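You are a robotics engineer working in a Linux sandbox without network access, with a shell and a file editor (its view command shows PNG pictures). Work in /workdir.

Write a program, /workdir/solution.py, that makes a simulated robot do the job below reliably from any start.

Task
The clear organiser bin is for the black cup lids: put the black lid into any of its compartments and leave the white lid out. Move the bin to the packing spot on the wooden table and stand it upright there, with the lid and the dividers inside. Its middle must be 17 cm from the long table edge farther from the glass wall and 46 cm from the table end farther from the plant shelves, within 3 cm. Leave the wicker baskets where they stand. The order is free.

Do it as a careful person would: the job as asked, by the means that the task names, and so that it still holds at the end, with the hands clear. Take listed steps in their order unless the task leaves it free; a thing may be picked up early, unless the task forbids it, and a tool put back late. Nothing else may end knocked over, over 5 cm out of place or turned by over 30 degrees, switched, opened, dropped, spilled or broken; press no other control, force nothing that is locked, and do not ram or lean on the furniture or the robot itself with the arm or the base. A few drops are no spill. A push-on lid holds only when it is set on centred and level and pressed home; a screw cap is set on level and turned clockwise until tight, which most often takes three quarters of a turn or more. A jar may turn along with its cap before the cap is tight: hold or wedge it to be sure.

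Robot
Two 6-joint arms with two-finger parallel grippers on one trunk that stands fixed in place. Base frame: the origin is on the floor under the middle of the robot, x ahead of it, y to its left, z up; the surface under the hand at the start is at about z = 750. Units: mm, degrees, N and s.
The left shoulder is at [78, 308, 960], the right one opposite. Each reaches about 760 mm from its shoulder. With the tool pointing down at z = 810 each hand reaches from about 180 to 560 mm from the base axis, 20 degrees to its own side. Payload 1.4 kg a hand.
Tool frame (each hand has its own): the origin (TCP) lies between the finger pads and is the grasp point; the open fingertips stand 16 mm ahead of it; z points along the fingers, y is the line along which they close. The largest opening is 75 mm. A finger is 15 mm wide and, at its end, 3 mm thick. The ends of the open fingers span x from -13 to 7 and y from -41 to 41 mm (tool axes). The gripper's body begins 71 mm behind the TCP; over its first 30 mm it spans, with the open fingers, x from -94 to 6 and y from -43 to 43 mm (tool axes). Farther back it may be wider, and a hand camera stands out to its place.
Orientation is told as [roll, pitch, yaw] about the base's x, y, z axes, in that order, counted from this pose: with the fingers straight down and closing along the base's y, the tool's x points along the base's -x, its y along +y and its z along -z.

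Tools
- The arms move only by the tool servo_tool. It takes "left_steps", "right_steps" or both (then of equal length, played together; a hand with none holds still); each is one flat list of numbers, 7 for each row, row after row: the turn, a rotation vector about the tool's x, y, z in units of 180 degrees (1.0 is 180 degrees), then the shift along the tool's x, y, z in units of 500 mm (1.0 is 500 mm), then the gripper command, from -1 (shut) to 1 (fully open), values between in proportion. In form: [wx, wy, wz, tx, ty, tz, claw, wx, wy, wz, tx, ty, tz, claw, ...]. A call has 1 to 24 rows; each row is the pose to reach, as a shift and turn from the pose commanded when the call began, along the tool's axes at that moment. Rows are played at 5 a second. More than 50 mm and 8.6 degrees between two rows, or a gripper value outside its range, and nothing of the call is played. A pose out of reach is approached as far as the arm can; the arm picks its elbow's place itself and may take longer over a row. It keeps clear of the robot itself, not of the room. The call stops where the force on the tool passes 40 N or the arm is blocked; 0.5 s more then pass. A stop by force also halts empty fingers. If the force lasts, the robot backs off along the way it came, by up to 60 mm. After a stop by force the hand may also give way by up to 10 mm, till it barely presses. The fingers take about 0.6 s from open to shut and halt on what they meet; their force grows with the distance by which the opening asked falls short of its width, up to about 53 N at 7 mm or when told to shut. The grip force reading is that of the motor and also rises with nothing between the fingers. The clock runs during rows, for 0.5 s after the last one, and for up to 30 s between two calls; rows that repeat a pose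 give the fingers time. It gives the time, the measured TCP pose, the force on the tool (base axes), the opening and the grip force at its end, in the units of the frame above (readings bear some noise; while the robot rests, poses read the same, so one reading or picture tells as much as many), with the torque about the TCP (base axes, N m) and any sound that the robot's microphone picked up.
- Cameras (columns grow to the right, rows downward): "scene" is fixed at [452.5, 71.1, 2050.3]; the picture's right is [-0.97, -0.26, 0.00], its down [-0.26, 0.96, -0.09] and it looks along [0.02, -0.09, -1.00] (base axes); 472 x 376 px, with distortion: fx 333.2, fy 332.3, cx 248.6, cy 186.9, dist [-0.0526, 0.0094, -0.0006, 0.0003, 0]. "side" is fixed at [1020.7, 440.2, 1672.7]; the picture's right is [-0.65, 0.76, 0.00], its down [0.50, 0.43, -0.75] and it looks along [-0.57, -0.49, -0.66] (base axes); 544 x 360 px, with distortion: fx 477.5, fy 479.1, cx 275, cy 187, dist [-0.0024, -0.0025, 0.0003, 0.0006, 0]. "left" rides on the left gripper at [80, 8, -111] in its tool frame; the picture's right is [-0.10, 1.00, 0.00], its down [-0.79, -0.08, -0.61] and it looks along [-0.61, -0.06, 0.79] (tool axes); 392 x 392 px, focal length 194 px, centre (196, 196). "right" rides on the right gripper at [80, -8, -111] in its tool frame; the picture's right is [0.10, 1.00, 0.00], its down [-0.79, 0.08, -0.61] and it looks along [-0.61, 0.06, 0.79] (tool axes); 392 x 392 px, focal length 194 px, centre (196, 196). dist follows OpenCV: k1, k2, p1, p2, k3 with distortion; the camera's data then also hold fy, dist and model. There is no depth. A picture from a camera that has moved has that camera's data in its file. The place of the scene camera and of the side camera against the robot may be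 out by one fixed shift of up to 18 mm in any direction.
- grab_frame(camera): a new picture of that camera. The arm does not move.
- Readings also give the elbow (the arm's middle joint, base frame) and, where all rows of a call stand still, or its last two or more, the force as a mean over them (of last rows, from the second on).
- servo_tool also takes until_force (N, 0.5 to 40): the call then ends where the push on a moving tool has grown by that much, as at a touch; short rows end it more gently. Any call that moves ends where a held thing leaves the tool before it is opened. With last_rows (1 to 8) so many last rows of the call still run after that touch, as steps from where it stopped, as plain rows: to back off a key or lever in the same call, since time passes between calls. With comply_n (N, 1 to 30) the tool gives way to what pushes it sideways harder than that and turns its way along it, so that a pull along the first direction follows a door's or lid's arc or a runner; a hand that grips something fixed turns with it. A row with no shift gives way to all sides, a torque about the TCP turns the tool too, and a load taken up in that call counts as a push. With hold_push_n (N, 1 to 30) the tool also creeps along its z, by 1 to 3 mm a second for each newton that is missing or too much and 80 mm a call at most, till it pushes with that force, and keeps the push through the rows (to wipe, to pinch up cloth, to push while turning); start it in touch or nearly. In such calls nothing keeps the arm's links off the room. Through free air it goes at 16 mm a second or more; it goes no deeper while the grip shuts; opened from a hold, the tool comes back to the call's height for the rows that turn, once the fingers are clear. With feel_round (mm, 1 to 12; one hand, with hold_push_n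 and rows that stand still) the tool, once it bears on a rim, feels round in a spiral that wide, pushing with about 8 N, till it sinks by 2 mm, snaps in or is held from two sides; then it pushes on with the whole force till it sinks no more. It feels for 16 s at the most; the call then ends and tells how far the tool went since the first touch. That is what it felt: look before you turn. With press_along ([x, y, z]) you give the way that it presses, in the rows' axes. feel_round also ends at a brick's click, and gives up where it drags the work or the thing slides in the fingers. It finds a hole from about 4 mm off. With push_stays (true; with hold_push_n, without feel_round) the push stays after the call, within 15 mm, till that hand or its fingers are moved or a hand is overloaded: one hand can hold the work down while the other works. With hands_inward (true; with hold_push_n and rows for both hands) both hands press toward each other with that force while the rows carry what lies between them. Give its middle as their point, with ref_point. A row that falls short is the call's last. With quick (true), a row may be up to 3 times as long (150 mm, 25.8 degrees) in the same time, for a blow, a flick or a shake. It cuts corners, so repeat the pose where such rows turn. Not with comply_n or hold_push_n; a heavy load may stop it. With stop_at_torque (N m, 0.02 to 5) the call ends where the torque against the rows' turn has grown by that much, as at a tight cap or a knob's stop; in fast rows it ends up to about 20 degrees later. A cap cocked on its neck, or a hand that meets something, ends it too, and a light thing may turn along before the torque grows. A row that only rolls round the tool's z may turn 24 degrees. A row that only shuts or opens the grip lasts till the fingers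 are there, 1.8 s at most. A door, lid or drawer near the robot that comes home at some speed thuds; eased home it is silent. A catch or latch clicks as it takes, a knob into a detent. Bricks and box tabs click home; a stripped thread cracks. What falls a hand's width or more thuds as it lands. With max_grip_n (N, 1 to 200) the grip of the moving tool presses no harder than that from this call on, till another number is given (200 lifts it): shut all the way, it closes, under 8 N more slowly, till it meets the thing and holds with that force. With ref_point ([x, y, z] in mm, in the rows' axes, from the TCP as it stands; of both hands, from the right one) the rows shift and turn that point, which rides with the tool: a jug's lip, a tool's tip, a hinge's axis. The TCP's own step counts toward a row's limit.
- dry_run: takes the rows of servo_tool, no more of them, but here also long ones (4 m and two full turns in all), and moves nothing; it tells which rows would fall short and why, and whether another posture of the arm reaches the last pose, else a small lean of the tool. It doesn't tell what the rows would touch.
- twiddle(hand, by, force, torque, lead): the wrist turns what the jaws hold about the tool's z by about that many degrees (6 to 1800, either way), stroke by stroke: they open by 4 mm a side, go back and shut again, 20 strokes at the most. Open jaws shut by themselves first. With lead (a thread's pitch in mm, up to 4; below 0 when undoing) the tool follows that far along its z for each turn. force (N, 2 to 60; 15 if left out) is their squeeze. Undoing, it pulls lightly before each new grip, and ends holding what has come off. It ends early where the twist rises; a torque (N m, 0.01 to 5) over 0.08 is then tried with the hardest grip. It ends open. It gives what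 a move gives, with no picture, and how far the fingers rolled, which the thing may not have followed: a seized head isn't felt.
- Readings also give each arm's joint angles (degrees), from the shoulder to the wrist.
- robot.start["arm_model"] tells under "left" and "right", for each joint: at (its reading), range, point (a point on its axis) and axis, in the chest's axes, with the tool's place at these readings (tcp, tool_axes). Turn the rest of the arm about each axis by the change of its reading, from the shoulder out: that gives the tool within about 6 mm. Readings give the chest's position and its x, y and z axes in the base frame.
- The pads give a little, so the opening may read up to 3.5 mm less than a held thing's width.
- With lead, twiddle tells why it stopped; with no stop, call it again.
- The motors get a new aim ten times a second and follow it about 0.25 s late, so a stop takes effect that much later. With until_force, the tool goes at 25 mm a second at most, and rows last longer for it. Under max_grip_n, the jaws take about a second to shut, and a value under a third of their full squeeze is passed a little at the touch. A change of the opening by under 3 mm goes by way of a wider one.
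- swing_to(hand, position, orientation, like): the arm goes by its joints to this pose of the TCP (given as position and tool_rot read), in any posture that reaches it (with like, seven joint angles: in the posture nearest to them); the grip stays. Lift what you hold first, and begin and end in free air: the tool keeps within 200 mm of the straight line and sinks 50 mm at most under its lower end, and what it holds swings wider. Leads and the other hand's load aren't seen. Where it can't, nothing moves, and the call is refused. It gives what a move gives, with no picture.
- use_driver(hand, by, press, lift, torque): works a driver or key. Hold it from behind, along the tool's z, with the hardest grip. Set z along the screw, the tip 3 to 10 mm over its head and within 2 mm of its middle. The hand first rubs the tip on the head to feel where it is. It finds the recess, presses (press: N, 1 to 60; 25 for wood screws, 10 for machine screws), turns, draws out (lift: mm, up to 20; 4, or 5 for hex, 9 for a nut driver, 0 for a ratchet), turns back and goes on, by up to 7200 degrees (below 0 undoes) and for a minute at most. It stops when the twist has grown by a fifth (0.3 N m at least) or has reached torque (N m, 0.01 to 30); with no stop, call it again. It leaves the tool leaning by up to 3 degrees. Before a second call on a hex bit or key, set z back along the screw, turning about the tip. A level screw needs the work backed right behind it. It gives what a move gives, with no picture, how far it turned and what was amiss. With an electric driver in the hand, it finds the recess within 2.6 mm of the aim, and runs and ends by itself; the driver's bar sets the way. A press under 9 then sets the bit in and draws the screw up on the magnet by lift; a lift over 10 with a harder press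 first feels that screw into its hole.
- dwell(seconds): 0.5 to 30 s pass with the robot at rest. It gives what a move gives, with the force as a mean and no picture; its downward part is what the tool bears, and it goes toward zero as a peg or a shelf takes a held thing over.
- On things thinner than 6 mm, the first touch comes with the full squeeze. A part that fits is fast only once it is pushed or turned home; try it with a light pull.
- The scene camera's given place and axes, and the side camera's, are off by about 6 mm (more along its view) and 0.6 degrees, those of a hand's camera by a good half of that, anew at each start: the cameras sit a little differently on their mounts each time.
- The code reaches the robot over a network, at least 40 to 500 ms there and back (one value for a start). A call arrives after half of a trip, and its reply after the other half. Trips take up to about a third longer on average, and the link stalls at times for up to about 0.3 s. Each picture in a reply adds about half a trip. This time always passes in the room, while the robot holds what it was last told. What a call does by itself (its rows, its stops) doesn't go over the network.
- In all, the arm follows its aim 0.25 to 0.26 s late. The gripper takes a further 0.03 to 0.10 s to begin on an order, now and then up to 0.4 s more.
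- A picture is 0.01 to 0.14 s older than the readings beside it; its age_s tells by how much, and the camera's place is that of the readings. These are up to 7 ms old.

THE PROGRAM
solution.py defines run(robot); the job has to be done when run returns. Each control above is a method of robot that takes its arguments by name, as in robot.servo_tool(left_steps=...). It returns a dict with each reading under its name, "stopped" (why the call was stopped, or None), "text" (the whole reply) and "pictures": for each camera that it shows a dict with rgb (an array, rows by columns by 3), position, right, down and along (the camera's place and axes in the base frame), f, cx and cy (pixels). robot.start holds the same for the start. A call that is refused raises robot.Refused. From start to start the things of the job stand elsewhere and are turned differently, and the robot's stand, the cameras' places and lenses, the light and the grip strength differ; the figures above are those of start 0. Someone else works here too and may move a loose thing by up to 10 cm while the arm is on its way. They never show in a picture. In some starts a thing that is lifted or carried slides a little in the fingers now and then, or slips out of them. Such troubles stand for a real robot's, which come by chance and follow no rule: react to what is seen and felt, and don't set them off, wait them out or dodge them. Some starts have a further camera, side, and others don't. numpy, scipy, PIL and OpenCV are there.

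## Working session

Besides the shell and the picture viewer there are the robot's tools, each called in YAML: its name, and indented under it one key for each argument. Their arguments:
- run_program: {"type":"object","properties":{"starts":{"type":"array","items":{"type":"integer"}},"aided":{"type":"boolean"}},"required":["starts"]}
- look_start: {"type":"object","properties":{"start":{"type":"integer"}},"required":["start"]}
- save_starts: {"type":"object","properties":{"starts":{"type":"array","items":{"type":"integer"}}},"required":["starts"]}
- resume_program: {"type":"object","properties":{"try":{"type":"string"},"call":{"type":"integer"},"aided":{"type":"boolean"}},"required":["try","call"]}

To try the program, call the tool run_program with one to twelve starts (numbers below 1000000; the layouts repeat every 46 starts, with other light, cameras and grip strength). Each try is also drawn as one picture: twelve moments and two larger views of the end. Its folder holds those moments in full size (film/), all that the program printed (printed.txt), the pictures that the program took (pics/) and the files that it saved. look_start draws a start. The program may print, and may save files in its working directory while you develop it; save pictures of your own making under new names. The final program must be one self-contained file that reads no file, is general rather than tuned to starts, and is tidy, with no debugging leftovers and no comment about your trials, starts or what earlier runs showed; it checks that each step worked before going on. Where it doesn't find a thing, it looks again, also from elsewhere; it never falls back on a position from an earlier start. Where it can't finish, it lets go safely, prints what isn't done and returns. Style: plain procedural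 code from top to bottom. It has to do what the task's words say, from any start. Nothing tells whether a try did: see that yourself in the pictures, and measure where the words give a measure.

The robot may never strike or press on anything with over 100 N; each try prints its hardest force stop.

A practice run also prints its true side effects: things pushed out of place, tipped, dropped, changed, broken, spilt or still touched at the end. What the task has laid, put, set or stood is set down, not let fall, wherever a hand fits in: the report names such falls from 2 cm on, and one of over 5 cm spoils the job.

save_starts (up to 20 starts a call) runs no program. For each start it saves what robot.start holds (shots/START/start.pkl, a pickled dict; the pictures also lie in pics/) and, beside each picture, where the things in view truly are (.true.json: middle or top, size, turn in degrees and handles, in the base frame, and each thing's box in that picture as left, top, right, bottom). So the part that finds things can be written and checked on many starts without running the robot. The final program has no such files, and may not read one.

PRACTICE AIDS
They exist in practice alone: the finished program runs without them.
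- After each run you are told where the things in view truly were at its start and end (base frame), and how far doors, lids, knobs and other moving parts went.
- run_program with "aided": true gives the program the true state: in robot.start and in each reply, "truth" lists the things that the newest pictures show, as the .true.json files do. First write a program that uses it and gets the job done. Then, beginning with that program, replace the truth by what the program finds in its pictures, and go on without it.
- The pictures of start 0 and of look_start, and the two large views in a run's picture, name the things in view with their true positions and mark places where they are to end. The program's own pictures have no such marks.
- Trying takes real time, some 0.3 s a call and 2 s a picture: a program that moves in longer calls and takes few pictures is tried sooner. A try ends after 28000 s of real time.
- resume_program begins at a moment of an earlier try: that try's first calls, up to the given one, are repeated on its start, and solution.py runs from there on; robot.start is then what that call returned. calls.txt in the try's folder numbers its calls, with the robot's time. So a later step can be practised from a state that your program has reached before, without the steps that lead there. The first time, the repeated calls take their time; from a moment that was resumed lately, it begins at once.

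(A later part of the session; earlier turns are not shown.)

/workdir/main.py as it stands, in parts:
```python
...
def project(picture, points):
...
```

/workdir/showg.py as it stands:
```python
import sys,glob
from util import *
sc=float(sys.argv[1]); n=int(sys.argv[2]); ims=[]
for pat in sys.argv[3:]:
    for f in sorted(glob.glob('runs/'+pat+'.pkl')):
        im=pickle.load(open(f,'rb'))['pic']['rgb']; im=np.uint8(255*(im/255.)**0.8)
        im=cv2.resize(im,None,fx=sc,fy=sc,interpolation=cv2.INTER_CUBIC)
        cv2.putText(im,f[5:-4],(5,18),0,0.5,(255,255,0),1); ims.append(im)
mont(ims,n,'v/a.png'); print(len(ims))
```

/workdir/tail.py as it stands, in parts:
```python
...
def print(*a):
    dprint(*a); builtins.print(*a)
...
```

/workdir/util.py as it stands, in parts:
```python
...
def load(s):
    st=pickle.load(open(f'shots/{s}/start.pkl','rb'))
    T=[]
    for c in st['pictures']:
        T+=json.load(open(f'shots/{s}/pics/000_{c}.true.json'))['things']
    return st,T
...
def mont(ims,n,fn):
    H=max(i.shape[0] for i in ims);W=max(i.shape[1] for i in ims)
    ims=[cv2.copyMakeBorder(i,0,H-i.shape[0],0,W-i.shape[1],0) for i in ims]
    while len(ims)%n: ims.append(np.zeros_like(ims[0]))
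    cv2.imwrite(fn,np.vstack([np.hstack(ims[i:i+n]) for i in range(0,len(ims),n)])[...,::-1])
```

run_program:
  starts: [12,9,29,3,0,1]
  aided: true

```text
start 12: the program ran to its end; ended at 127 s after 79 calls; force stops 0; side effects: none; picture: runs/014_start12/film.png
truly, at the start (base frame, mm): cup lid middle [520.0, 220.0, 863.0], turned -90.0 degrees; clear organiser bin middle [595.0, -125.0, 838.0], turned -90.0 degrees; wooden table top [620.0, 50.0, 750.0], turned -90.0 degrees; large basket lid middle [600.0, 300.0, 849.0], turned -90.0 degrees; large lidded basket middle [600.0, 300.0, 797.0], turned -90.0 degrees; short divider middle [593.0, -185.0, 818.0], turned 0.0 degrees; long divider middle [590.0, -125.0, 818.0], turned -90.0 degrees; cup lid middle [370.0, 566.0, 759.0], turned -90.0 degrees; short divider middle [593.0, -65.0, 818.0], turned 0.0 degrees
truly, at the end (base frame, mm): cup lid middle [303.0, -61.0, 763.0], turned -60.0 degrees; clear organiser bin middle [358.0, -191.0, 838.0], turned -90.0 degrees; wooden table top [620.0, 50.0, 750.0], turned -90.0 degrees
Setback: the lid is not where it was
Setback: the black lid is not in view
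Setback: the black lid is not in view
Setback: the black lid is not in view
Setback: the black lid is not in view
Not done.

start 9: the program ran to its end; ended at 119 s after 71 calls; force stops 0; side effects: cup lid was let fall 4 cm into its place; picture: runs/014_start9/film.png
truly, at the start (base frame, mm): cup lid middle [212.0, 594.0, 863.0], turned -45.0 degrees; clear organiser bin middle [587.0, 8.0, 838.0], turned -45.0 degrees; wooden table top [403.0, 544.0, 750.0], turned -45.0 degrees; short divider middle [544.0, 49.0, 818.0], turned 45.0 degrees; long divider middle [584.0, 4.0, 818.0], turned -45.0 degrees; short divider middle [629.0, -36.0, 818.0], turned 45.0 degrees; large basket lid middle [212.0, 707.0, 849.0], turned -45.0 degrees
truly, at the end (base frame, mm): cup lid middle [282.0, 253.0, 763.0], turned -38.0 degrees; clear organiser bin middle [383.0, 180.0, 838.0], turned -62.0 degrees; wooden table top [403.0, 544.0, 750.0], turned -45.0 degrees; cup lid middle [28.0, 566.0, 759.0], turned -45.0 degrees; large basket lid middle [213.0, 708.0, 849.0], turned -45.0 degrees; large lidded basket middle [212.0, 707.0, 797.0], turned -45.0 degrees
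Setback: the black lid is not in view
Setback: the black lid is not in view
Setback: the black lid is not in view
Setback: the black lid is not in view
Setback: the black lid is not in view
Not done.

start 29: the program ran to its end; ended at 188 s after 113 calls; force stops 0; side effects: none; picture: runs/014_start29/film.png
truly, at the start (base frame, mm): cup lid middle [177.0, 559.0, 863.0], turned -45.0 degrees; clear organiser bin middle [571.0, 29.0, 838.0], turned -45.0 degrees; wooden table top [368.0, 509.0, 750.0], turned -45.0 degrees; short divider middle [527.0, 70.0, 818.0], turned 45.0 degrees; long divider middle [567.0, 25.0, 818.0], turned -45.0 degrees; short divider middle [612.0, -15.0, 818.0], turned 45.0 degrees; large basket lid middle [177.0, 672.0, 849.0], turned -45.0 degrees; cup lid middle [25.0, 498.0, 759.0], turned -45.0 degrees; large lidded basket middle [177.0, 672.0, 797.0], turned -45.0 degrees
truly, at the end (base frame, mm): cup lid middle [156.0, 601.0, 863.0], turned -56.0 degrees; clear organiser bin middle [346.0, 151.0, 838.0], turned -73.0 degrees; wooden table top [368.0, 509.0, 750.0], turned -45.0 degrees; large basket lid middle [178.0, 675.0, 849.0], turned -45.0 degrees; large lidded basket middle [177.0, 672.0, 797.0], turned -45.0 degrees; cup lid middle [25.0, 498.0, 759.0], turned -45.0 degrees; short divider middle [328.0, 208.0, 818.0], turned 17.0 degrees
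Setback: the lid is not where it was
Setback: the lid is not where it was
Setback: the left hand cannot reach behind the lid
Setback: the lid is not where it was
Setback: the lid is not where it was
Setback: the left hand cannot reach behind the lid
Not done.

start 3: the program ran to its end; ended at 117 s after 74 calls; force stops 0; side effects: none; picture: runs/014_start3/film.png
truly, at the start (base frame, mm): cup lid middle [620.0, 170.0, 863.0], turned -90.0 degrees; clear organiser bin middle [524.0, -177.0, 838.0], turned -90.0 degrees; wooden table top [720.0, 0.0, 750.0], turned -90.0 degrees; short divider middle [522.0, -237.0, 818.0], turned 0.0 degrees; long divider middle [519.0, -177.0, 818.0], turned -90.0 degrees; short divider middle [522.0, -117.0, 818.0], turned 0.0 degrees; cup lid middle [470.0, 557.0, 759.0], turned -90.0 degrees; large basket lid middle [700.0, 250.0, 849.0], turned -90.0 degrees; large lidded basket middle [700.0, 250.0, 797.0], turned -90.0 degrees
truly, at the end (base frame, mm): cup lid middle [385.0, -142.0, 763.0], turned -106.0 degrees; clear organiser bin middle [454.0, -242.0, 838.0], turned -89.0 degrees; wooden table top [720.0, 0.0, 750.0], turned -90.0 degrees; cup lid middle [470.0, 557.0, 759.0], turned -90.0 degrees
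Setback: the black lid is not in view
Setback: the black lid is not in view
Setback: the black lid is not in view
Setback: the black lid is not in view
Setback: the black lid is not in view
Not done.

start 0: the program ran to its end; ended at 110 s after 66 calls; force stops 0; side effects: none; picture: runs/014_start0/film.png
truly, at the start (base frame, mm): cup lid middle [520.0, 270.0, 863.0], turned -90.0 degrees; clear organiser bin middle [548.0, -341.0, 838.0], turned -90.0 degrees; wooden table top [620.0, 100.0, 750.0], turned -90.0 degrees; long divider middle [543.0, -341.0, 818.0], turned -90.0 degrees; short divider middle [546.0, -281.0, 818.0], turned 0.0 degrees; cup lid middle [370.0, 331.0, 759.0], turned -90.0 degrees; short divider middle [546.0, -401.0, 818.0], turned 0.0 degrees; large basket lid middle [600.0, 350.0, 849.0], turned -90.0 degrees; large lidded basket middle [600.0, 350.0, 797.0], turned -90.0 degrees
truly, at the end (base frame, mm): cup lid middle [307.0, -18.0, 763.0], turned -91.0 degrees; clear organiser bin middle [357.0, -148.0, 838.0], turned -92.0 degrees; wooden table top [620.0, 100.0, 750.0], turned -90.0 degrees; cup lid middle [370.0, 331.0, 759.0], turned -90.0 degrees
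Done: the bin stands on its spot with the black lid in it.

start 1: the program ran to its end; ended at 53 s after 30 calls; force stops 0; side effects: none; picture: runs/014_start1/film.png
truly, at the start (base frame, mm): cup lid middle [283.0, 523.0, 863.0], turned -45.0 degrees; clear organiser bin middle [598.0, 76.0, 838.0], turned -45.0 degrees; wooden table top [474.0, 474.0, 750.0], turned -45.0 degrees; large basket lid middle [283.0, 636.0, 849.0], turned -45.0 degrees; large lidded basket middle [283.0, 636.0, 797.0], turned -45.0 degrees; cup lid middle [110.0, 484.0, 759.0], turned -45.0 degrees; short divider middle [639.0, 32.0, 818.0], turned 45.0 degrees; long divider middle [595.0, 73.0, 818.0], turned -45.0 degrees
truly, at the end (base frame, mm): cup lid middle [283.0, 523.0, 863.0], turned -45.0 degrees; clear organiser bin middle [454.0, 104.0, 838.0], turned -47.0 degrees; wooden table top [474.0, 474.0, 750.0], turned -45.0 degrees; cup lid middle [110.0, 484.0, 759.0], turned -45.0 degrees; large basket lid middle [283.0, 636.0, 849.0], turned -45.0 degrees; large lidded basket middle [283.0, 636.0, 797.0], turned -45.0 degrees
Setback: the black lid is not in view
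Setback: the black lid is not in view
Setback: the black lid is not in view
Setback: the black lid is not in view
Setback: the black lid is not in view
Setback: the black lid is not in view
Not done.
```

```bash
cd /workdir && cat > lg.sh <<'E'
#!/bin/bash
# lg.sh run from to : log lines between call numbers
awk -v a=$2 -v b=$3 '{ if ($1 ~ /^[0-9]+$/) n=$1; if (n>=a && n<=b) print }' runs/$1/log.txt | grep -v "shift" | sed -e 's/np.float64//g' -e 's/  */ /g' -e 's/\([0-9]\.[0-9]\)[0-9]*/\1/g' | awk '/^ err/{printf " %s",$0;next}{printf "\n%s",$0}' | cut -c1-210; echo
E
chmod +x lg.sh; ./lg.sh 014_start29 27 85; echo; ./lg.sh 014_start9 26 64
```

```text
 27 50s swing right 20 p [320.1, -447.7, 1019.4] F [5.2, -1.8, 3.9] open 74.8 0.0 q [-30 3 92 71 90 0]   err [ 0.2 2.3 -0.6] [0.1 0.5 0.1]
 TRUE clear organiser bin [346.0, 151.0, 838.0] yaw -73.0 tilt 0 [750.0, 926.0]
 28 fit_bin [371.7 153. 751.4 -0. 0. 16.7]
 28 find_lid [195.9 558. 870. 0. 0. 45. ]
 29 57s swing left 23 p [137.7, 501.8, 1009.7] F [-0.9, 1.6, 3.7] open 75.0 0.2 q [ -65 -42 131 62 80 -107]   err [-1.7 0.4 1.1] [-0.1 0.1 0.7]
 30 find_lid [169.8 566.1 860. 0. 0. 45. ]
 30 fit_lid [174.3 567.4 852.3 0.1 1.9 45. ]
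 30 find_cover_edge ((97.0), (54.9))
 31 59s swing left 5 p [187.2, 584.0, 922.9] F [-0.2, -1.8, 2.5] open 0.1 40.4 q [-58 -22 149 14 89 -94]   err [1.4 0.1 2.6] [ 0.5 -0.3 -0.3]
 TRUE black [218.0, 609.0, 863.0] yaw -44.0 tilt 0 [853.0, 873.0]
 32 fit_lid None
Setback: the lid is not where it was
 33 61s move left 4 p [186.0, 584.2, 999.6] F [-0.6, -1.7, -3.2] open 0.1 40.2 q [-58 -27 133 34 89 -94]   err [-1.2 0.2 -0.4] [-0.1 0.1 0.2]
 34 66s swing left 22 p [-88.6, 559.2, 1019.4] F [1.6, -2.8, -3.5] open 74.4 0.1 q [-120 2 93 70 90 0]   err [ 1.5 -0.4 -0.6] [ 0.2 -0.1 -0.5]
 35 fit_bin [371.8 152.8 751.3 -0. 0. 16.7]
 35 find_lid [238.5 609.9 870. 0. 0. 45. ]
 36 74s swing left 23 p [180.1, 553.0, 1009.4] F [-0.2, 1.1, 1.0] open 74.4 0.1 q [ -60 -27 125 53 83 -103]   err [-1.8 -0.3 0.8] [-0.1 0.4 0.6]
 37 find_lid [207.3 612.8 870. 0. 0. 45. ]
 37 fit_lid [216.5 618.3 852.7 0.1 2. 45. ]
 37 find_cover_edge ((98.0), (43.9))
 38 76s swing left 5 p [231.4, 631.8, 925.3] F [0.5, -1.7, 3.6] open 0.0 35.7 q [ -60 -7 137 12 81 -104]   err [ 0.2 -1. 4.8] [ 0.4 -0.3 0. ]
 39 fit_lid [213.9 617.1 854.2 0.4 2. 44. ]
 40 78s move left 5 p [247.3, 649.9, 893.1] F [-1.7, -1.3, 2.1] open 0.0 35.7 q [ -59 2 136 3 82 -103]   err [ 0.4 -0.3 0.5] [-0.2 -0.2 -0.1]
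 41 fit_lid [214.9 615.8 855.1 0.5 2.1 44. ]
 42 80s move left 3 p [248.1, 648.1, 878.3] F [-1.0, 0.3, 2.2] open 0.0 35.7 q [ -59 4 139 -1 82 -103]   err [ 0.7 -0.9 0.8] [ 0.1 -0.2 -0.2]
 43 fit_lid [215. 615.1 855.4 0.6 2.1 44. ]
 44 82s move left 5 p [230.1, 632.5, 879.3] F [1.5, 2.2, -0.5] open 0.0 35.7 q [ -60 -1 144 -1 82 -104]   err [0.3 1.4 1. ] [ 0.3 -0. 0.1]
 TRUE black [207.0, 598.0, 863.0] yaw -44.0 tilt 0 [853.0, 872.0]
 45 fit_lid [202. 604.7 854.8 0.9 2.2 44. ]
 46 84s move left 4 p [213.8, 618.7, 881.7] F [1.6, 2.4, -0.6] open 0.0 35.7 q [ -62 -6 148 -1 80 -105]   err [2.2 3.1 3.8] [ 0.6 -0.3 0.1]
 TRUE black [193.0, 586.0, 863.0] yaw -44.0 tilt 0 [853.0, 872.0]
 47 fit_lid [187.5 592.3 854.6 1.2 2.3 44. ]
 48 86s move left 4 p [198.4, 605.2, 883.3] F [2.4, 2.1, 0.9] open 0.0 35.3 q [ -64 -11 152 -1 80 -107]   err [2.8 3.7 5.6] [ 1.2 -0.5 0.1]
 TRUE black [179.0, 574.0, 863.0] yaw -45.0 tilt 0 [853.0, 872.0]
 49 fit_lid [173.6 580.3 854.9 1.4 2.5 44. ]
 50 88s move left 4 p [183.6, 593.6, 884.8] F [2.5, 4.1, 1.3] open 0.0 35.7 q [ -66 -16 156 1 78 -109]   err [3.4 5.7 6.7] [ 1.3 -0.7 0.1]
 TRUE black [166.0, 564.0, 863.0] yaw -44.0 tilt 0 [853.0, 872.0]
 51 fit_lid [160.1 570.1 855.2 1.5 2.7 44. ]
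 52 89s move left 1 p [179.8, 592.1, 885.0] F [2.6, 2.7, 1.3] open 0.0 36.2 q [ -67 -17 156 1 78 -110]   err [3.4 5.1 6.9] [ 1.5 -0.8 -0.2]
 TRUE black [163.0, 562.0, 863.0] yaw -44.0 tilt 0 [853.0, 872.0]
 53 fit_lid [156.7 568.4 854.7 1.4 2.8 44. ]
 54 90s move left 1 p [178.8, 592.9, 884.4] F [-0.4, -5.3, 2.7] open 0.0 36.3 q [ -67 -16 156 1 78 -110]   err [3.3 5.2 6.8] [ 1.7 -0.7 -0.4]
 55 fit_lid [155.9 568.8 854.4 1.6 2.9 44. ]
 56 91s move left 1 p [179.4, 593.6, 883.8] F [-1.8, -0.7, 3.7] open 0.0 35.9 q [ -67 -16 156 0 78 -110]   err [4.4 5.3 6.6] [ 1.6 -1. -0.4]
 57 fit_lid [155.9 568.9 854.1 1.8 3.1 44. ]
 58 93s move left 1 p [179.9, 593.9, 883.5] F [-0.8, -1.0, 3.3] open 0.0 35.9 q [ -67 -16 156 0 78 -110]   err [4.2 5. 6.5] [ 1.5 -1. -0.6]
 TRUE black [161.0, 563.0, 863.0] yaw -44.0 tilt 0 [853.0, 872.0]
 59 fit_lid [155.9 568.5 854.5 2. 3.2 44. ]
 60 94s move left 1 p [180.2, 593.7, 883.7] F [-2.3, -1.2, 2.5] open 0.0 36.0 q [ -66 -16 156 0 78 -110]   err [3.6 4.5 6.3] [ 1.4 -0.7 -0.5]
 61 fit_lid [156.6 568.4 854.4 2.1 3.3 44. ]
 62 95s move left 1 p [180.2, 593.7, 883.8] F [-1.2, 1.5, 3.3] open 0.0 36.0 q [ -66 -16 156 0 78 -110]   err [3.5 5.2 6.5] [ 1.4 -0.9 -0.5]
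 63 fit_lid [156.6 568.4 854.6 2.3 3.4 44. ]
 64 97s move left 5 p [179.5, 593.4, 928.2] F [1.4, 2.8, -1.8] open 0.0 35.4 q [ -67 -23 149 15 78 -110]   err [-0.7 -0.3 -0.6] [-0.1 -0.1 0.2]
 65 99s swing left 5 p [130.5, 492.4, 987.7] F [-3.7, 1.3, -3.7] open 74.7 0.0 q [-49 -43 138 57 101 -79]   err [ 0.8 1.3 -4.4] [-0.3 -0. -0. ]
 TRUE black [158.0, 557.0, 863.0] yaw -45.0 tilt 0 [853.0, 872.0]
 66 find_lid [143.5 556. 874.6 0. 0. 45. ]
 66 fit_lid [154.7 565.2 852.7 0.2 1.7 45. ]
 66 find_cover_edge ((15.0), (43.9))
 66 choose_grip namespace(azimuth=60, pitch=25, inset=(28.9))
 67 103s swing left 9 p [146.5, 506.4, 942.7] F [3.8, -1.0, 1.5] open 74.7 0.0 q [-23 -17 152 28 154 -21]   err [ 1.2 0.6 -0.8] [-0.3 -0.4 0.1]
 68 fit_lid [152.8 561.8 853.8 0.4 1.3 44. ]
 69 104s move left 4 p [145.1, 504.2, 896.1] F [-0.2, 0.4, 1.8] open 74.7 0.0 q [-23 -7 158 12 154 -20]   err [ 1.9 1.9 21.8] [-0.6 -0.1 -0.1]
 70 fit_lid [154. 560.7 854.6 0.2 1.4 44. ]
 71 106s move left 4 p [137.2, 529.3, 896.9] F [0.9, 0.1, -3.4] open 74.7 0.1 q [-30 -8 161 -4 151 -36]   err [-0.6 0.8 21.3] [-0.4 0.7 0.1]
 TRUE black [157.0, 572.0, 863.0] yaw -48.0 tilt 0 [853.0, 872.0]
 72 fit_lid [150.3 574.8 855.8 0.3 1.7 44. ]
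 73 109s move left 8 p [130.5, 556.5, 900.4] F [-0.7, -3.2, 3.3] open 74.7 0.1 q [-38 -6 162 -17 147 -48]   err [-0.3 0.3 23.4] [-0.3 0.3 0.3]
 TRUE black [157.0, 599.0, 864.0] yaw -55.0 tilt 2 [853.0, 875.0]
 TRUE large basket lid [178.0, 675.0, 849.0] yaw -45.0 tilt 0 [845.0, 853.0]
 74 fit_lid [146.1 590.8 860.2 0.6 1.8 44. ]
Setback: the lid is not where it was
 75 111s move left 6 p [130.3, 557.2, 1022.4] F [-1.9, 1.3, -4.0] open 74.7 0.0 q [-39 -27 142 24 146 -48]   err [-0.2 0.7 22.4] [-0.1 0.1 0. ]
 76 116s swing left 19 p [-88.7, 561.2, 1042.3] F [2.0, -3.6, -4.2] open 74.7 0.0 q [-119 3 86 75 91 0]   err [ 1.4 1.6 22.3] [-0.1 0.5 -0.1]
 TRUE black [156.0, 601.0, 863.0] yaw -56.0 tilt 0 [853.0, 872.0]
 77 fit_bin [371.8 152.9 751.4 -0. 0. 16.8]
 77 find_lid [178.6 599.6 870. 0. 0. 45. ]
 78 124s swing left 21 p [145.5, 528.1, 1032.1] F [-0.4, 1.5, 1.6] open 74.7 0.1 q [-56 -32 123 60 94 -82]   err [ 0.7 1. 23.5] [-0.3 -0.3 0.3]
 79 find_lid [145.1 603.3 870. 0. 0. 45. ]
 79 fit_lid [151.9 610.4 853.5 -0.1 2. 45. ]
 79 find_cover_edge ((45.0), (42.9))
Setback: the left hand cannot reach behind the lid
 80 129s swing left 21 p [-88.3, 559.7, 1041.8] F [2.9, -4.6, -4.1] open 74.7 0.0 q [-120 3 87 75 91 0]   err [ 1.8 0.1 21.8] [-0.1 0.5 -0.2]
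 81 fit_bin [371.8 152.9 751.3 -0. 0. 16.8]
 81 find_lid [178.6 599.6 870. 0. 0. 45. ]
 82 137s swing left 21 p [145.7, 528.6, 1032.6] F [0.2, 4.6, 3.9] open 74.7 0.0 q [-56 -32 122 60 94 -82]   err [ 0.9 1.5 24. ] [-0.5 -0.3 0.4]
 83 find_lid [144.8 603. 870. 0. 0. 45. ]
 83 fit_lid [151.9 610.6 853.5 0. 2. 45. ]
 83 find_cover_edge ((45.0), (43.9))
 84 139s swing left 6 p [172.6, 632.1, 945.8] F [1.3, -2.5, 2.5] open 0.0 41.2 q [ -77 -20 151 -1 65 -112]   err [ 2. 2.9 27.7] [0.1 0. 0.2]
 85 fit_lid [149.5 609. 855.8 0.6 2.2 44. ]



 26 55s swing left 21 p [147.6, 520.5, 999.2] F [-1.2, 0.6, -1.5] open 74.9 0.1 q [-54 -34 131 54 96 -79]   err [ 0.6 -1. 0.6] [-0.3 -0.3 0.3]
 27 find_lid [202.8 590.1 860. 0. 0. 46.1]
 27 fit_lid [212.6 594.8 844.5 -1.6 1.4 46.1]
 27 find_cover_edge ((29.0), (47.0))
 28 57s swing left 5 p [228.1, 610.5, 917.8] F [0.8, -2.1, 1.8] open 0.2 41.4 q [-57 -10 141 12 84 -98]   err [ 2.5 -1.5 5.8] [0.3 0. 0.3]
 29 fit_lid [212.7 594. 848.7 -1.3 1.7 47.1]
 30 59s move left 5 p [243.4, 628.8, 885.7] F [-2.7, -2.5, 0.5] open 0.2 41.5 q [-57 0 140 3 84 -98]   err [-0.3 -1. -0.6] [-0.2 -0.1 -0.2]
 31 fit_lid [214.2 593.9 850.2 -1.2 1.9 47.1]
 32 61s move left 3 p [245.4, 628.6, 872.4] F [0.8, 0.0, 3.4] open 0.2 42.0 q [-56 2 142 -1 85 -98]   err [ 0.7 -0.7 0.6] [ 0. -0. -0.1]
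 33 fit_lid [213.7 594.1 850.7 -1.1 2. 47.1]
 34 63s move left 3 p [235.8, 621.3, 873.4] F [2.7, 3.3, -0.7] open 0.2 41.7 q [-57 0 144 -1 85 -98]   err [0.1 1. 0.8] [0.1 0.1 0.2]
 TRUE black [208.0, 589.0, 863.0] yaw -45.0 tilt 0 [853.0, 872.0]
 35 fit_lid [208.2 590.3 850. -1. 2.2 47.1]
 36 64s move left 1 p [232.1, 619.4, 873.9] F [1.8, 1.5, 0.0] open 0.2 41.4 q [-58 -2 145 -2 84 -99]   err [1.1 2.2 2. ] [ 0.4 -0.4 -0.1]
 TRUE black [204.0, 588.0, 863.0] yaw -45.0 tilt 0 [853.0, 872.0]
 37 fit_lid [205. 588.6 850. -0.9 2.3 47.1]
 38 66s move left 5 p [230.7, 617.4, 917.7] F [0.4, -0.6, -2.9] open 0.2 42.2 q [-57 -9 140 11 84 -99]   err [-1.4 -2. -1.2] [0.1 0. 0.1]
 39 68s swing left 5 p [159.3, 532.6, 986.1] F [0.9, -0.9, -2.6] open 75.0 0.0 q [ -61 -32 132 53 84 -103]   err [ 3.2 0.2 -5.5] [-0.5 0.1 0. ]
 40 find_lid [200.9 586.7 850. 0. 0. 46.1]
 40 fit_lid [203.8 586.7 845.6 -0.5 1.1 46.1]
 40 find_cover_edge ((16.0), (49.0))
 40 choose_grip namespace(azimuth=30, pitch=35, inset=(27.0))
 41 71s swing left 8 p [182.6, 535.7, 937.4] F [-0.8, 0.9, 3.3] open 75.0 0.1 q [-34 -30 158 8 125 -60]   err [1.5 2.4 2.3] [-0. -0.4 -0.4]
 42 fit_lid [204.6 590.2 848.2 -0.7 1. 49.1]
 43 73s move left 4 p [180.6, 536.0, 867.5] F [0.3, 0.3, 2.7] open 75.0 0.1 q [-34 -12 169 -21 125 -60]   err [-1.3 -0.9 -0.3] [ 0.1 -0.1 0. ]
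 44 fit_lid [202.9 589.8 849.6 -0.7 0.8 49.1]
 45 75s move left 4 p [184.3, 563.1, 868.0] F [-1.7, -2.8, 1.5] open 75.0 0.0 q [-40 -6 165 -26 121 -66]   err [-1.1 -0.8 -0.7] [0.1 0.4 0.1]
 46 fit_lid [204.1 591. 849.4 -0.3 -0.2 49.1]
 47 77s move left 4 p [188.9, 578.3, 866.3] F [-1.5, -2.1, 4.5] open 75.0 0.1 q [-43 -3 164 -30 118 -67]   err [-0. -0.5 -1.7] [-0.1 0.2 -0.2]
 48 fit_lid [203.7 590.4 850.3 -0.6 0. 49.1]
 49 80s pinch_lid left 10 p [189.6, 584.4, 903.7] F [2.7, 0.1, -1.6] open 28.3 0.0 q [-44 -13 158 -15 118 -68] 
 50 82s set_fingers left 4 p [191.8, 587.1, 907.3] F [0.2, -1.4, 0.9] open 18.1 31.5 q [-44 -13 158 -16 118 -68] 
 51 84s move left 4 p [192.1, 586.4, 944.8] F [-0.2, 0.7, -3.1] open 18.0 30.8 q [-44 -20 152 -2 118 -68]   err [ 0.3 -0.7 -2.5] [-0.2 0.1 -0.1]
 TRUE black [209.0, 611.0, 925.0] yaw -40.0 tilt 36 [879.0, 970.0]
 52 held_lid_middle [-26 0 58]
 53 86s move left 3 p [190.7, 585.0, 1017.7] F [0.6, -0.6, -2.6] open 18.0 30.0 q [-44 -27 139 19 118 -68]   err [-1.4 -1.4 -2.3] [ 0.1 -0. 0.2]
 54 89s swing left 12 p [223.8, 280.6, 1044.8] F [0.1, 3.3, -3.6] open 12.6 31.2 q [ 41 -29 116 81 118 -23]   err [ 0.6 1.6 -2.2] [-0.3 0.3 -0. ]
 TRUE black [225.0, 267.0, 1011.0] yaw -64.0 tilt 88 [948.0, 1074.0]
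 55 fit_bin [381.9 187.6 748.4 -0.5 1.5 29.7]
 56 91s move left 5 p [249.8, 276.8, 947.1] F [-2.8, 0.2, -1.2] open 11.7 24.4 q [ 36 -24 136 56 116 -28]   err [-0.1 -1.7 -0.4] [ 0.5 -0.1 0.1]
 TRUE black [251.0, 259.0, 910.0] yaw -62.0 tilt 95 [845.0, 974.0]
 57 held_lid_middle [-2 0 52]
 58 fit_bin [382.7 187.7 749.2 -0.6 1.5 30.2]
 59 94s move left 6 p [264.6, 257.0, 860.8] F [0.6, 0.9, 1.9] open 11.2 31.0 q [ 37 -10 147 31 116 -25]   err [ 0.3 -1.4 -1.8] [-0.2 0.1 -0. ]
 60 95s move left 3 p [263.4, 258.9, 847.3] F [-1.2, -0.1, 2.3] open 11.2 30.9 q [ 37 -8 150 27 116 -25]   err [-0.9 0.5 -0.3] [0.1 0.1 0.1]
 61 97s set_fingers left 4 p [263.3, 259.1, 847.2] F [-0.3, 1.3, 1.5] open 34.2 0.0 q [ 37 -8 150 27 116 -25] 
 62 100s move left 9 p [247.6, 249.8, 877.5] F [0.3, 1.0, -1.9] open 34.2 0.1 q [ 42 -13 145 39 117 -20]   err [-1. -0.5 -1.4] [0.1 0.3 0. ]
 63 101s move left 4 p [240.1, 245.2, 944.3] F [1.2, 0.9, -3.7] open 34.2 0.1 q [ 45 -19 133 59 117 -17]   err [ 0.6 0.3 -0.8] [ 0.1 0.2 -0.1]
 64 102s move left 3 p [240.7, 244.6, 998.6] F [-1.1, 0.4, -1.9] open 34.2 0.0 q [ 45 -20 122 71 117 -17]   err [ 0.6 -0.6 -1.4] [-0.2 -0.2 -0. ]
```

```bash
cd /workdir && python showg.py 1.0 5 '014_start29/g030*left' '014_start29/g037*left' '014_start29/g066*left' '014_start29/g070*left' '014_start29/g079*left' '014_start9/g04[08]*left' '014_start9/g05[257]*left' ; for s in 0 3 12; do ./lg.sh 014_start$s 24 90 | grep -A100 choose_grip | grep "TRUE black\|held\|set_fing\|swing\|choose" | head -14; echo; done;  ./lg.sh 014_start3 28 45 | grep "TRUE\|edge\|move\|swing"
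```

```text
10
 40 choose_grip namespace(azimuth=0, pitch=20, inset=(23.0))
 41 71s swing left 7 p [448.4, 264.6, 942.7] F [1.9, -0.7, 2.4] open 74.8 0.1 q [ 19 -1 154 -40 109 -82]   err [ 0.7 0.7 -1. ] [-0.2 0.5 0.1]
 50 83s set_fingers left 4 p [489.7, 271.5, 893.1] F [-0.1, -1.1, -0.3] open 17.6 29.1 q [ 16 21 149 -59 106 -85] 
 TRUE black [523.0, 274.0, 916.0] yaw -89.0 tilt 21 [890.0, 942.0]
 52 held_lid_middle [-8 0 54]
 54 90s swing left 11 p [296.8, -34.7, 1045.9] F [-2.0, 10.0, -5.8] open 17.5 28.8 q [ 68 28 60 78 117 -28]   err [-0.5 -3.6 1.3] [-0.7 0.2 -0.5]
 TRUE black [316.0, -35.0, 1011.0] yaw -92.0 tilt 59 [965.0, 1057.0]
 TRUE black [307.0, -21.0, 907.0] yaw -92.0 tilt 61 [861.0, 954.0]
 57 held_lid_middle [-10 0 60]
 61 98s set_fingers left 4 p [285.9, -19.3, 857.3] F [0.1, -0.1, 1.4] open 33.8 0.0 q [ 68 28 104 34 114 -28] 
 65 109s swing left 24 p [139.1, 591.7, 1020.1] F [1.4, 2.4, -0.3] open 73.8 0.2 q [-75 3 92 70 90 0]   err [1.1 2.1 0.1] [ 0.1 0.3 -0.1]
 TRUE black [307.0, -18.0, 763.0] yaw -91.0 tilt 180 [754.0, 773.0]

 43 choose_grip namespace(azimuth=0, pitch=20, inset=(25.0))
 44 69s swing left 7 p [542.3, 161.6, 937.3] F [5.0, -2.9, -0.9] open 75.0 0.2 q [ 30 25 120 -28 122 -75]   err [ 1. -1.9 -5.7] [-0. 0.9 -0.2]
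 53 80s set_fingers left 4 p [591.0, 169.8, 886.2] F [0.6, -1.8, -1.8] open 18.0 26.0 q [ 26 39 113 -37 118 -76] 
 TRUE black [623.0, 169.0, 912.0] yaw -89.0 tilt 22 [885.0, 939.0]
 55 held_lid_middle [-8 0 52]
 57 86s swing left 11 p [369.2, -116.2, 1045.2] F [-0.6, 2.9, -1.1] open 17.9 29.4 q [ 63 44 34 75 106 -60]   err [1. 0.4 1.8] [-0.2 -0.5 -0.1]
 TRUE black [384.0, -133.0, 1012.0] yaw -122.0 tilt 60 [966.0, 1058.0]
 TRUE black [398.0, -124.0, 907.0] yaw -120.0 tilt 62 [859.0, 956.0]
 60 held_lid_middle [22 0 20]
 64 94s set_fingers left 4 p [391.1, -144.0, 827.0] F [-2.1, 3.7, 1.6] open 34.5 0.0 q [ 62 54 68 33 105 -58] 
 68 106s swing left 24 p [308.0, 558.5, 1021.6] F [3.9, 3.6, 1.5] open 65.3 0.0 q [-43 13 80 70 94 -13] 
 69 108s swing left 7 p [136.8, 592.6, 1019.9] F [2.3, 4.1, 2.3] open 75.1 0.1 q [-75 3 92 70 90 -1]   err [-0.5 2.7 -0.1] [ 0.2 0.3 -0.4]
 TRUE black [385.0, -142.0, 763.0] yaw -106.0 tilt 0 [754.0, 773.0]

 49 choose_grip namespace(azimuth=0, pitch=20, inset=(22.0))
 50 84s swing left 7 p [441.2, 294.9, 932.3] F [3.2, 1.5, 0.7] open 75.0 0.1 q [ 12 -2 159 -44 100 -86]   err [ 1.4 0.1 -2.3] [-0.1 0.6 0.1]
 59 94s set_fingers left 4 p [494.1, 297.6, 885.9] F [0.4, -0.8, -0.2] open 17.2 27.5 q [ 9 21 150 -59 98 -88] 
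 TRUE black [508.0, 297.0, 906.0] yaw -89.0 tilt 44 [862.0, 951.0]
 61 held_lid_middle [-12 0 58]
 63 101s swing left 13 p [267.6, -46.2, 1050.0] F [-2.2, 9.0, -5.7] open 13.3 27.8 q [ 72 21 69 72 114 -37]   err [-3.4 2.1 -1.2] [-0.4 0.4 -0.1]
 TRUE black [261.0, -56.0, 1017.0] yaw -100.0 tilt 83 [963.0, 1071.0]
 TRUE black [282.0, -52.0, 912.0] yaw -100.0 tilt 85 [859.0, 965.0]
 66 held_lid_middle [-32 0 32]
 70 108s set_fingers left 4 p [310.2, -39.1, 831.1] F [-0.4, -0.2, 2.1] open 34.0 0.0 q [ 65 31 106 23 110 -45] 
 74 119s swing left 24 p [191.2, 580.1, 1016.7] F [1.4, 3.3, 0.9] open 74.6 0.2 q [-63 4 91 69 92 -3] 
 75 120s swing left 2 p [138.1, 592.3, 1020.1] F [3.0, 5.2, 2.9] open 74.6 0.1 q [-75 3 92 70 90 0]   err [1. 2.2 0.1] [ 0.1 0.4 -0.2]
 TRUE black [303.0, -61.0, 763.0] yaw -60.0 tilt 180 [754.0, 773.0]

 29 55s swing left 24 p [514.1, 166.6, 997.9] F [-6.1, 2.7, -2.1] open 75.0 0.1 q [ 25 24 78 51 102 -67]   err [-4. 1.8 -0.7] [-0.3 0.5 0.3]
 30 find_cover_edge ((28.0), (3.9))
 31 57s swing left 5 p [638.3, 175.3, 909.4] F [-12.1, 5.3, -1.8] open 0.0 38.5 q [ 20 48 63 34 104 -71]   err [-2. -3. 0.9] [-0.3 0.6 -0.3]
 33 59s move left 5 p [666.8, 178.3, 885.5] F [-12.7, 5.0, -0.7] open 0.0 38.6 q [ 19 57 53 34 104 -72]   err [-0.7 0.4 1.6] [-0. -0.4 0.1]
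 35 61s move left 3 p [665.8, 176.8, 872.0] F [-0.1, -0.8, 2.1] open 0.0 38.6 q [ 19 58 55 32 104 -72]   err [-1.1 -0.4 2.7] [-0. -0.2 -0.1]
 37 62s move left 3 p [658.0, 174.9, 869.3] F [13.2, -3.2, -0.5] open 0.0 38.5 q [ 20 55 60 28 105 -71]   err [ 3. -0.5 -0.6] [-0.1 -0.9 0.1]
 TRUE black [614.0, 169.0, 863.0] yaw -89.0 tilt 0 [853.0, 872.0]
 39 63s move left 1 p [656.0, 173.4, 869.6] F [9.1, -3.0, -0.9] open 0.0 38.7 q [ 20 55 60 29 105 -71]   err [ 2.1 -0.4 -1.1] [-0.1 -0.6 0.1]
 TRUE black [612.0, 167.0, 863.0] yaw -90.0 tilt 0 [853.0, 872.0]
 41 65s move left 4 p [656.0, 173.8, 907.5] F [-0.5, 0.2, -2.2] open 0.0 38.6 q [ 20 55 52 38 105 -71]   err [ 0. 0.4 -7.1] [0.2 0.8 0.1]
 42 67s swing left 5 p [539.9, 163.9, 988.0] F [-6.1, 3.6, -3.8] open 75.0 0.1 q [ 25 34 65 58 104 -65]   err [ 1.4 2.4 -3.3] [ 0.6 0.3 -0.1]
 43 find_cover_edge ((18.0), (4.9))
 44 69s swing left 7 p [542.3, 161.6, 937.3] F [5.0, -2.9, -0.9] open 75.0 0.2 q [ 30 25 120 -28 122 -75]   err [ 1. -1.9 -5.7] [-0. 0.9 -0.2]
```

View /workdir/v/a.png

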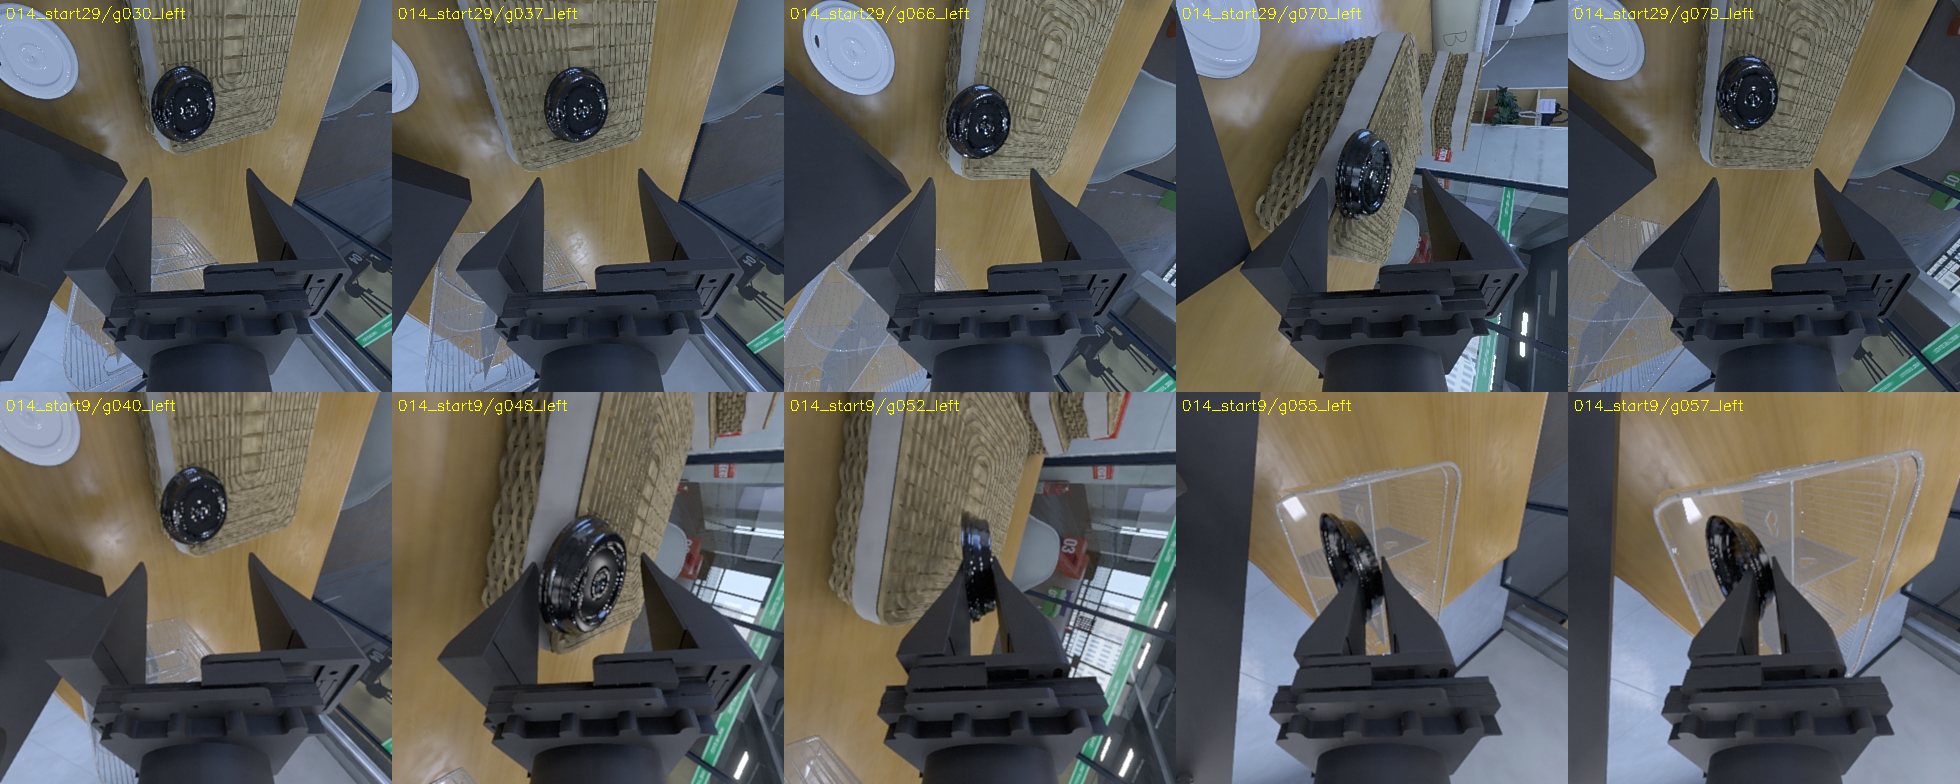

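```bash
cd /workdir && cat > t39.py <<'E'
from util import mont
import glob,pickle,sys
exec(open('main.py').read())
ims=[];ms=[]
for r in sys.argv[1:]:
    d=pickle.load(open(sorted(glob.glob(f'runs/{r}/g*_scene.pkl'))[-1],'rb')); picture=d['pic']
    rgb = cv2.GaussianBlur(picture['rgb'].astype(np.float32), (0, 0), 0.7)
    warmth = rgb[..., 0] - rgb[..., 2]
    wood = np.median(rgb[warmth >= np.percentile(warmth, 90), 0])
    dark = (rgb[..., 0] < 0.45 * wood) & (warmth < 0.08 * wood) & ~picture['hidden']
    u,v=np.int32(project(picture,d['truth']['black']['centre'])); sl=np.s_[max(0,v-45):v+45,max(0,u-45):u+45]
    print(r,wood,rgb[v-3:v+3,u-3:u+3].mean((0,1)))
    ims+=[cv2.resize(picture['rgb'][sl],None,fx=4,fy=4,interpolation=cv2.INTER_CUBIC)];ms+=[cv2.resize(np.dstack([np.uint8(dark)[sl]*255]*3),None,fx=4,fy=4,interpolation=0)]
mont(ims+ms,len(ims),'v/a.png')
E
python t39.py 014_start0 014_start3 014_start9 014_start12 014_start1
```

```text
014_start0 110.13513 [35.370934 38.749245 44.483566]
014_start3 128.16324 [156.71048 166.49757 191.79445]
014_start9 109.42998 [71.293526 77.06334  89.24531 ]
014_start12 98.2741 [115.75521 125.58644 144.26523]
014_start1 117.721794 [ 91.520424  94.11726  108.513214]
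```

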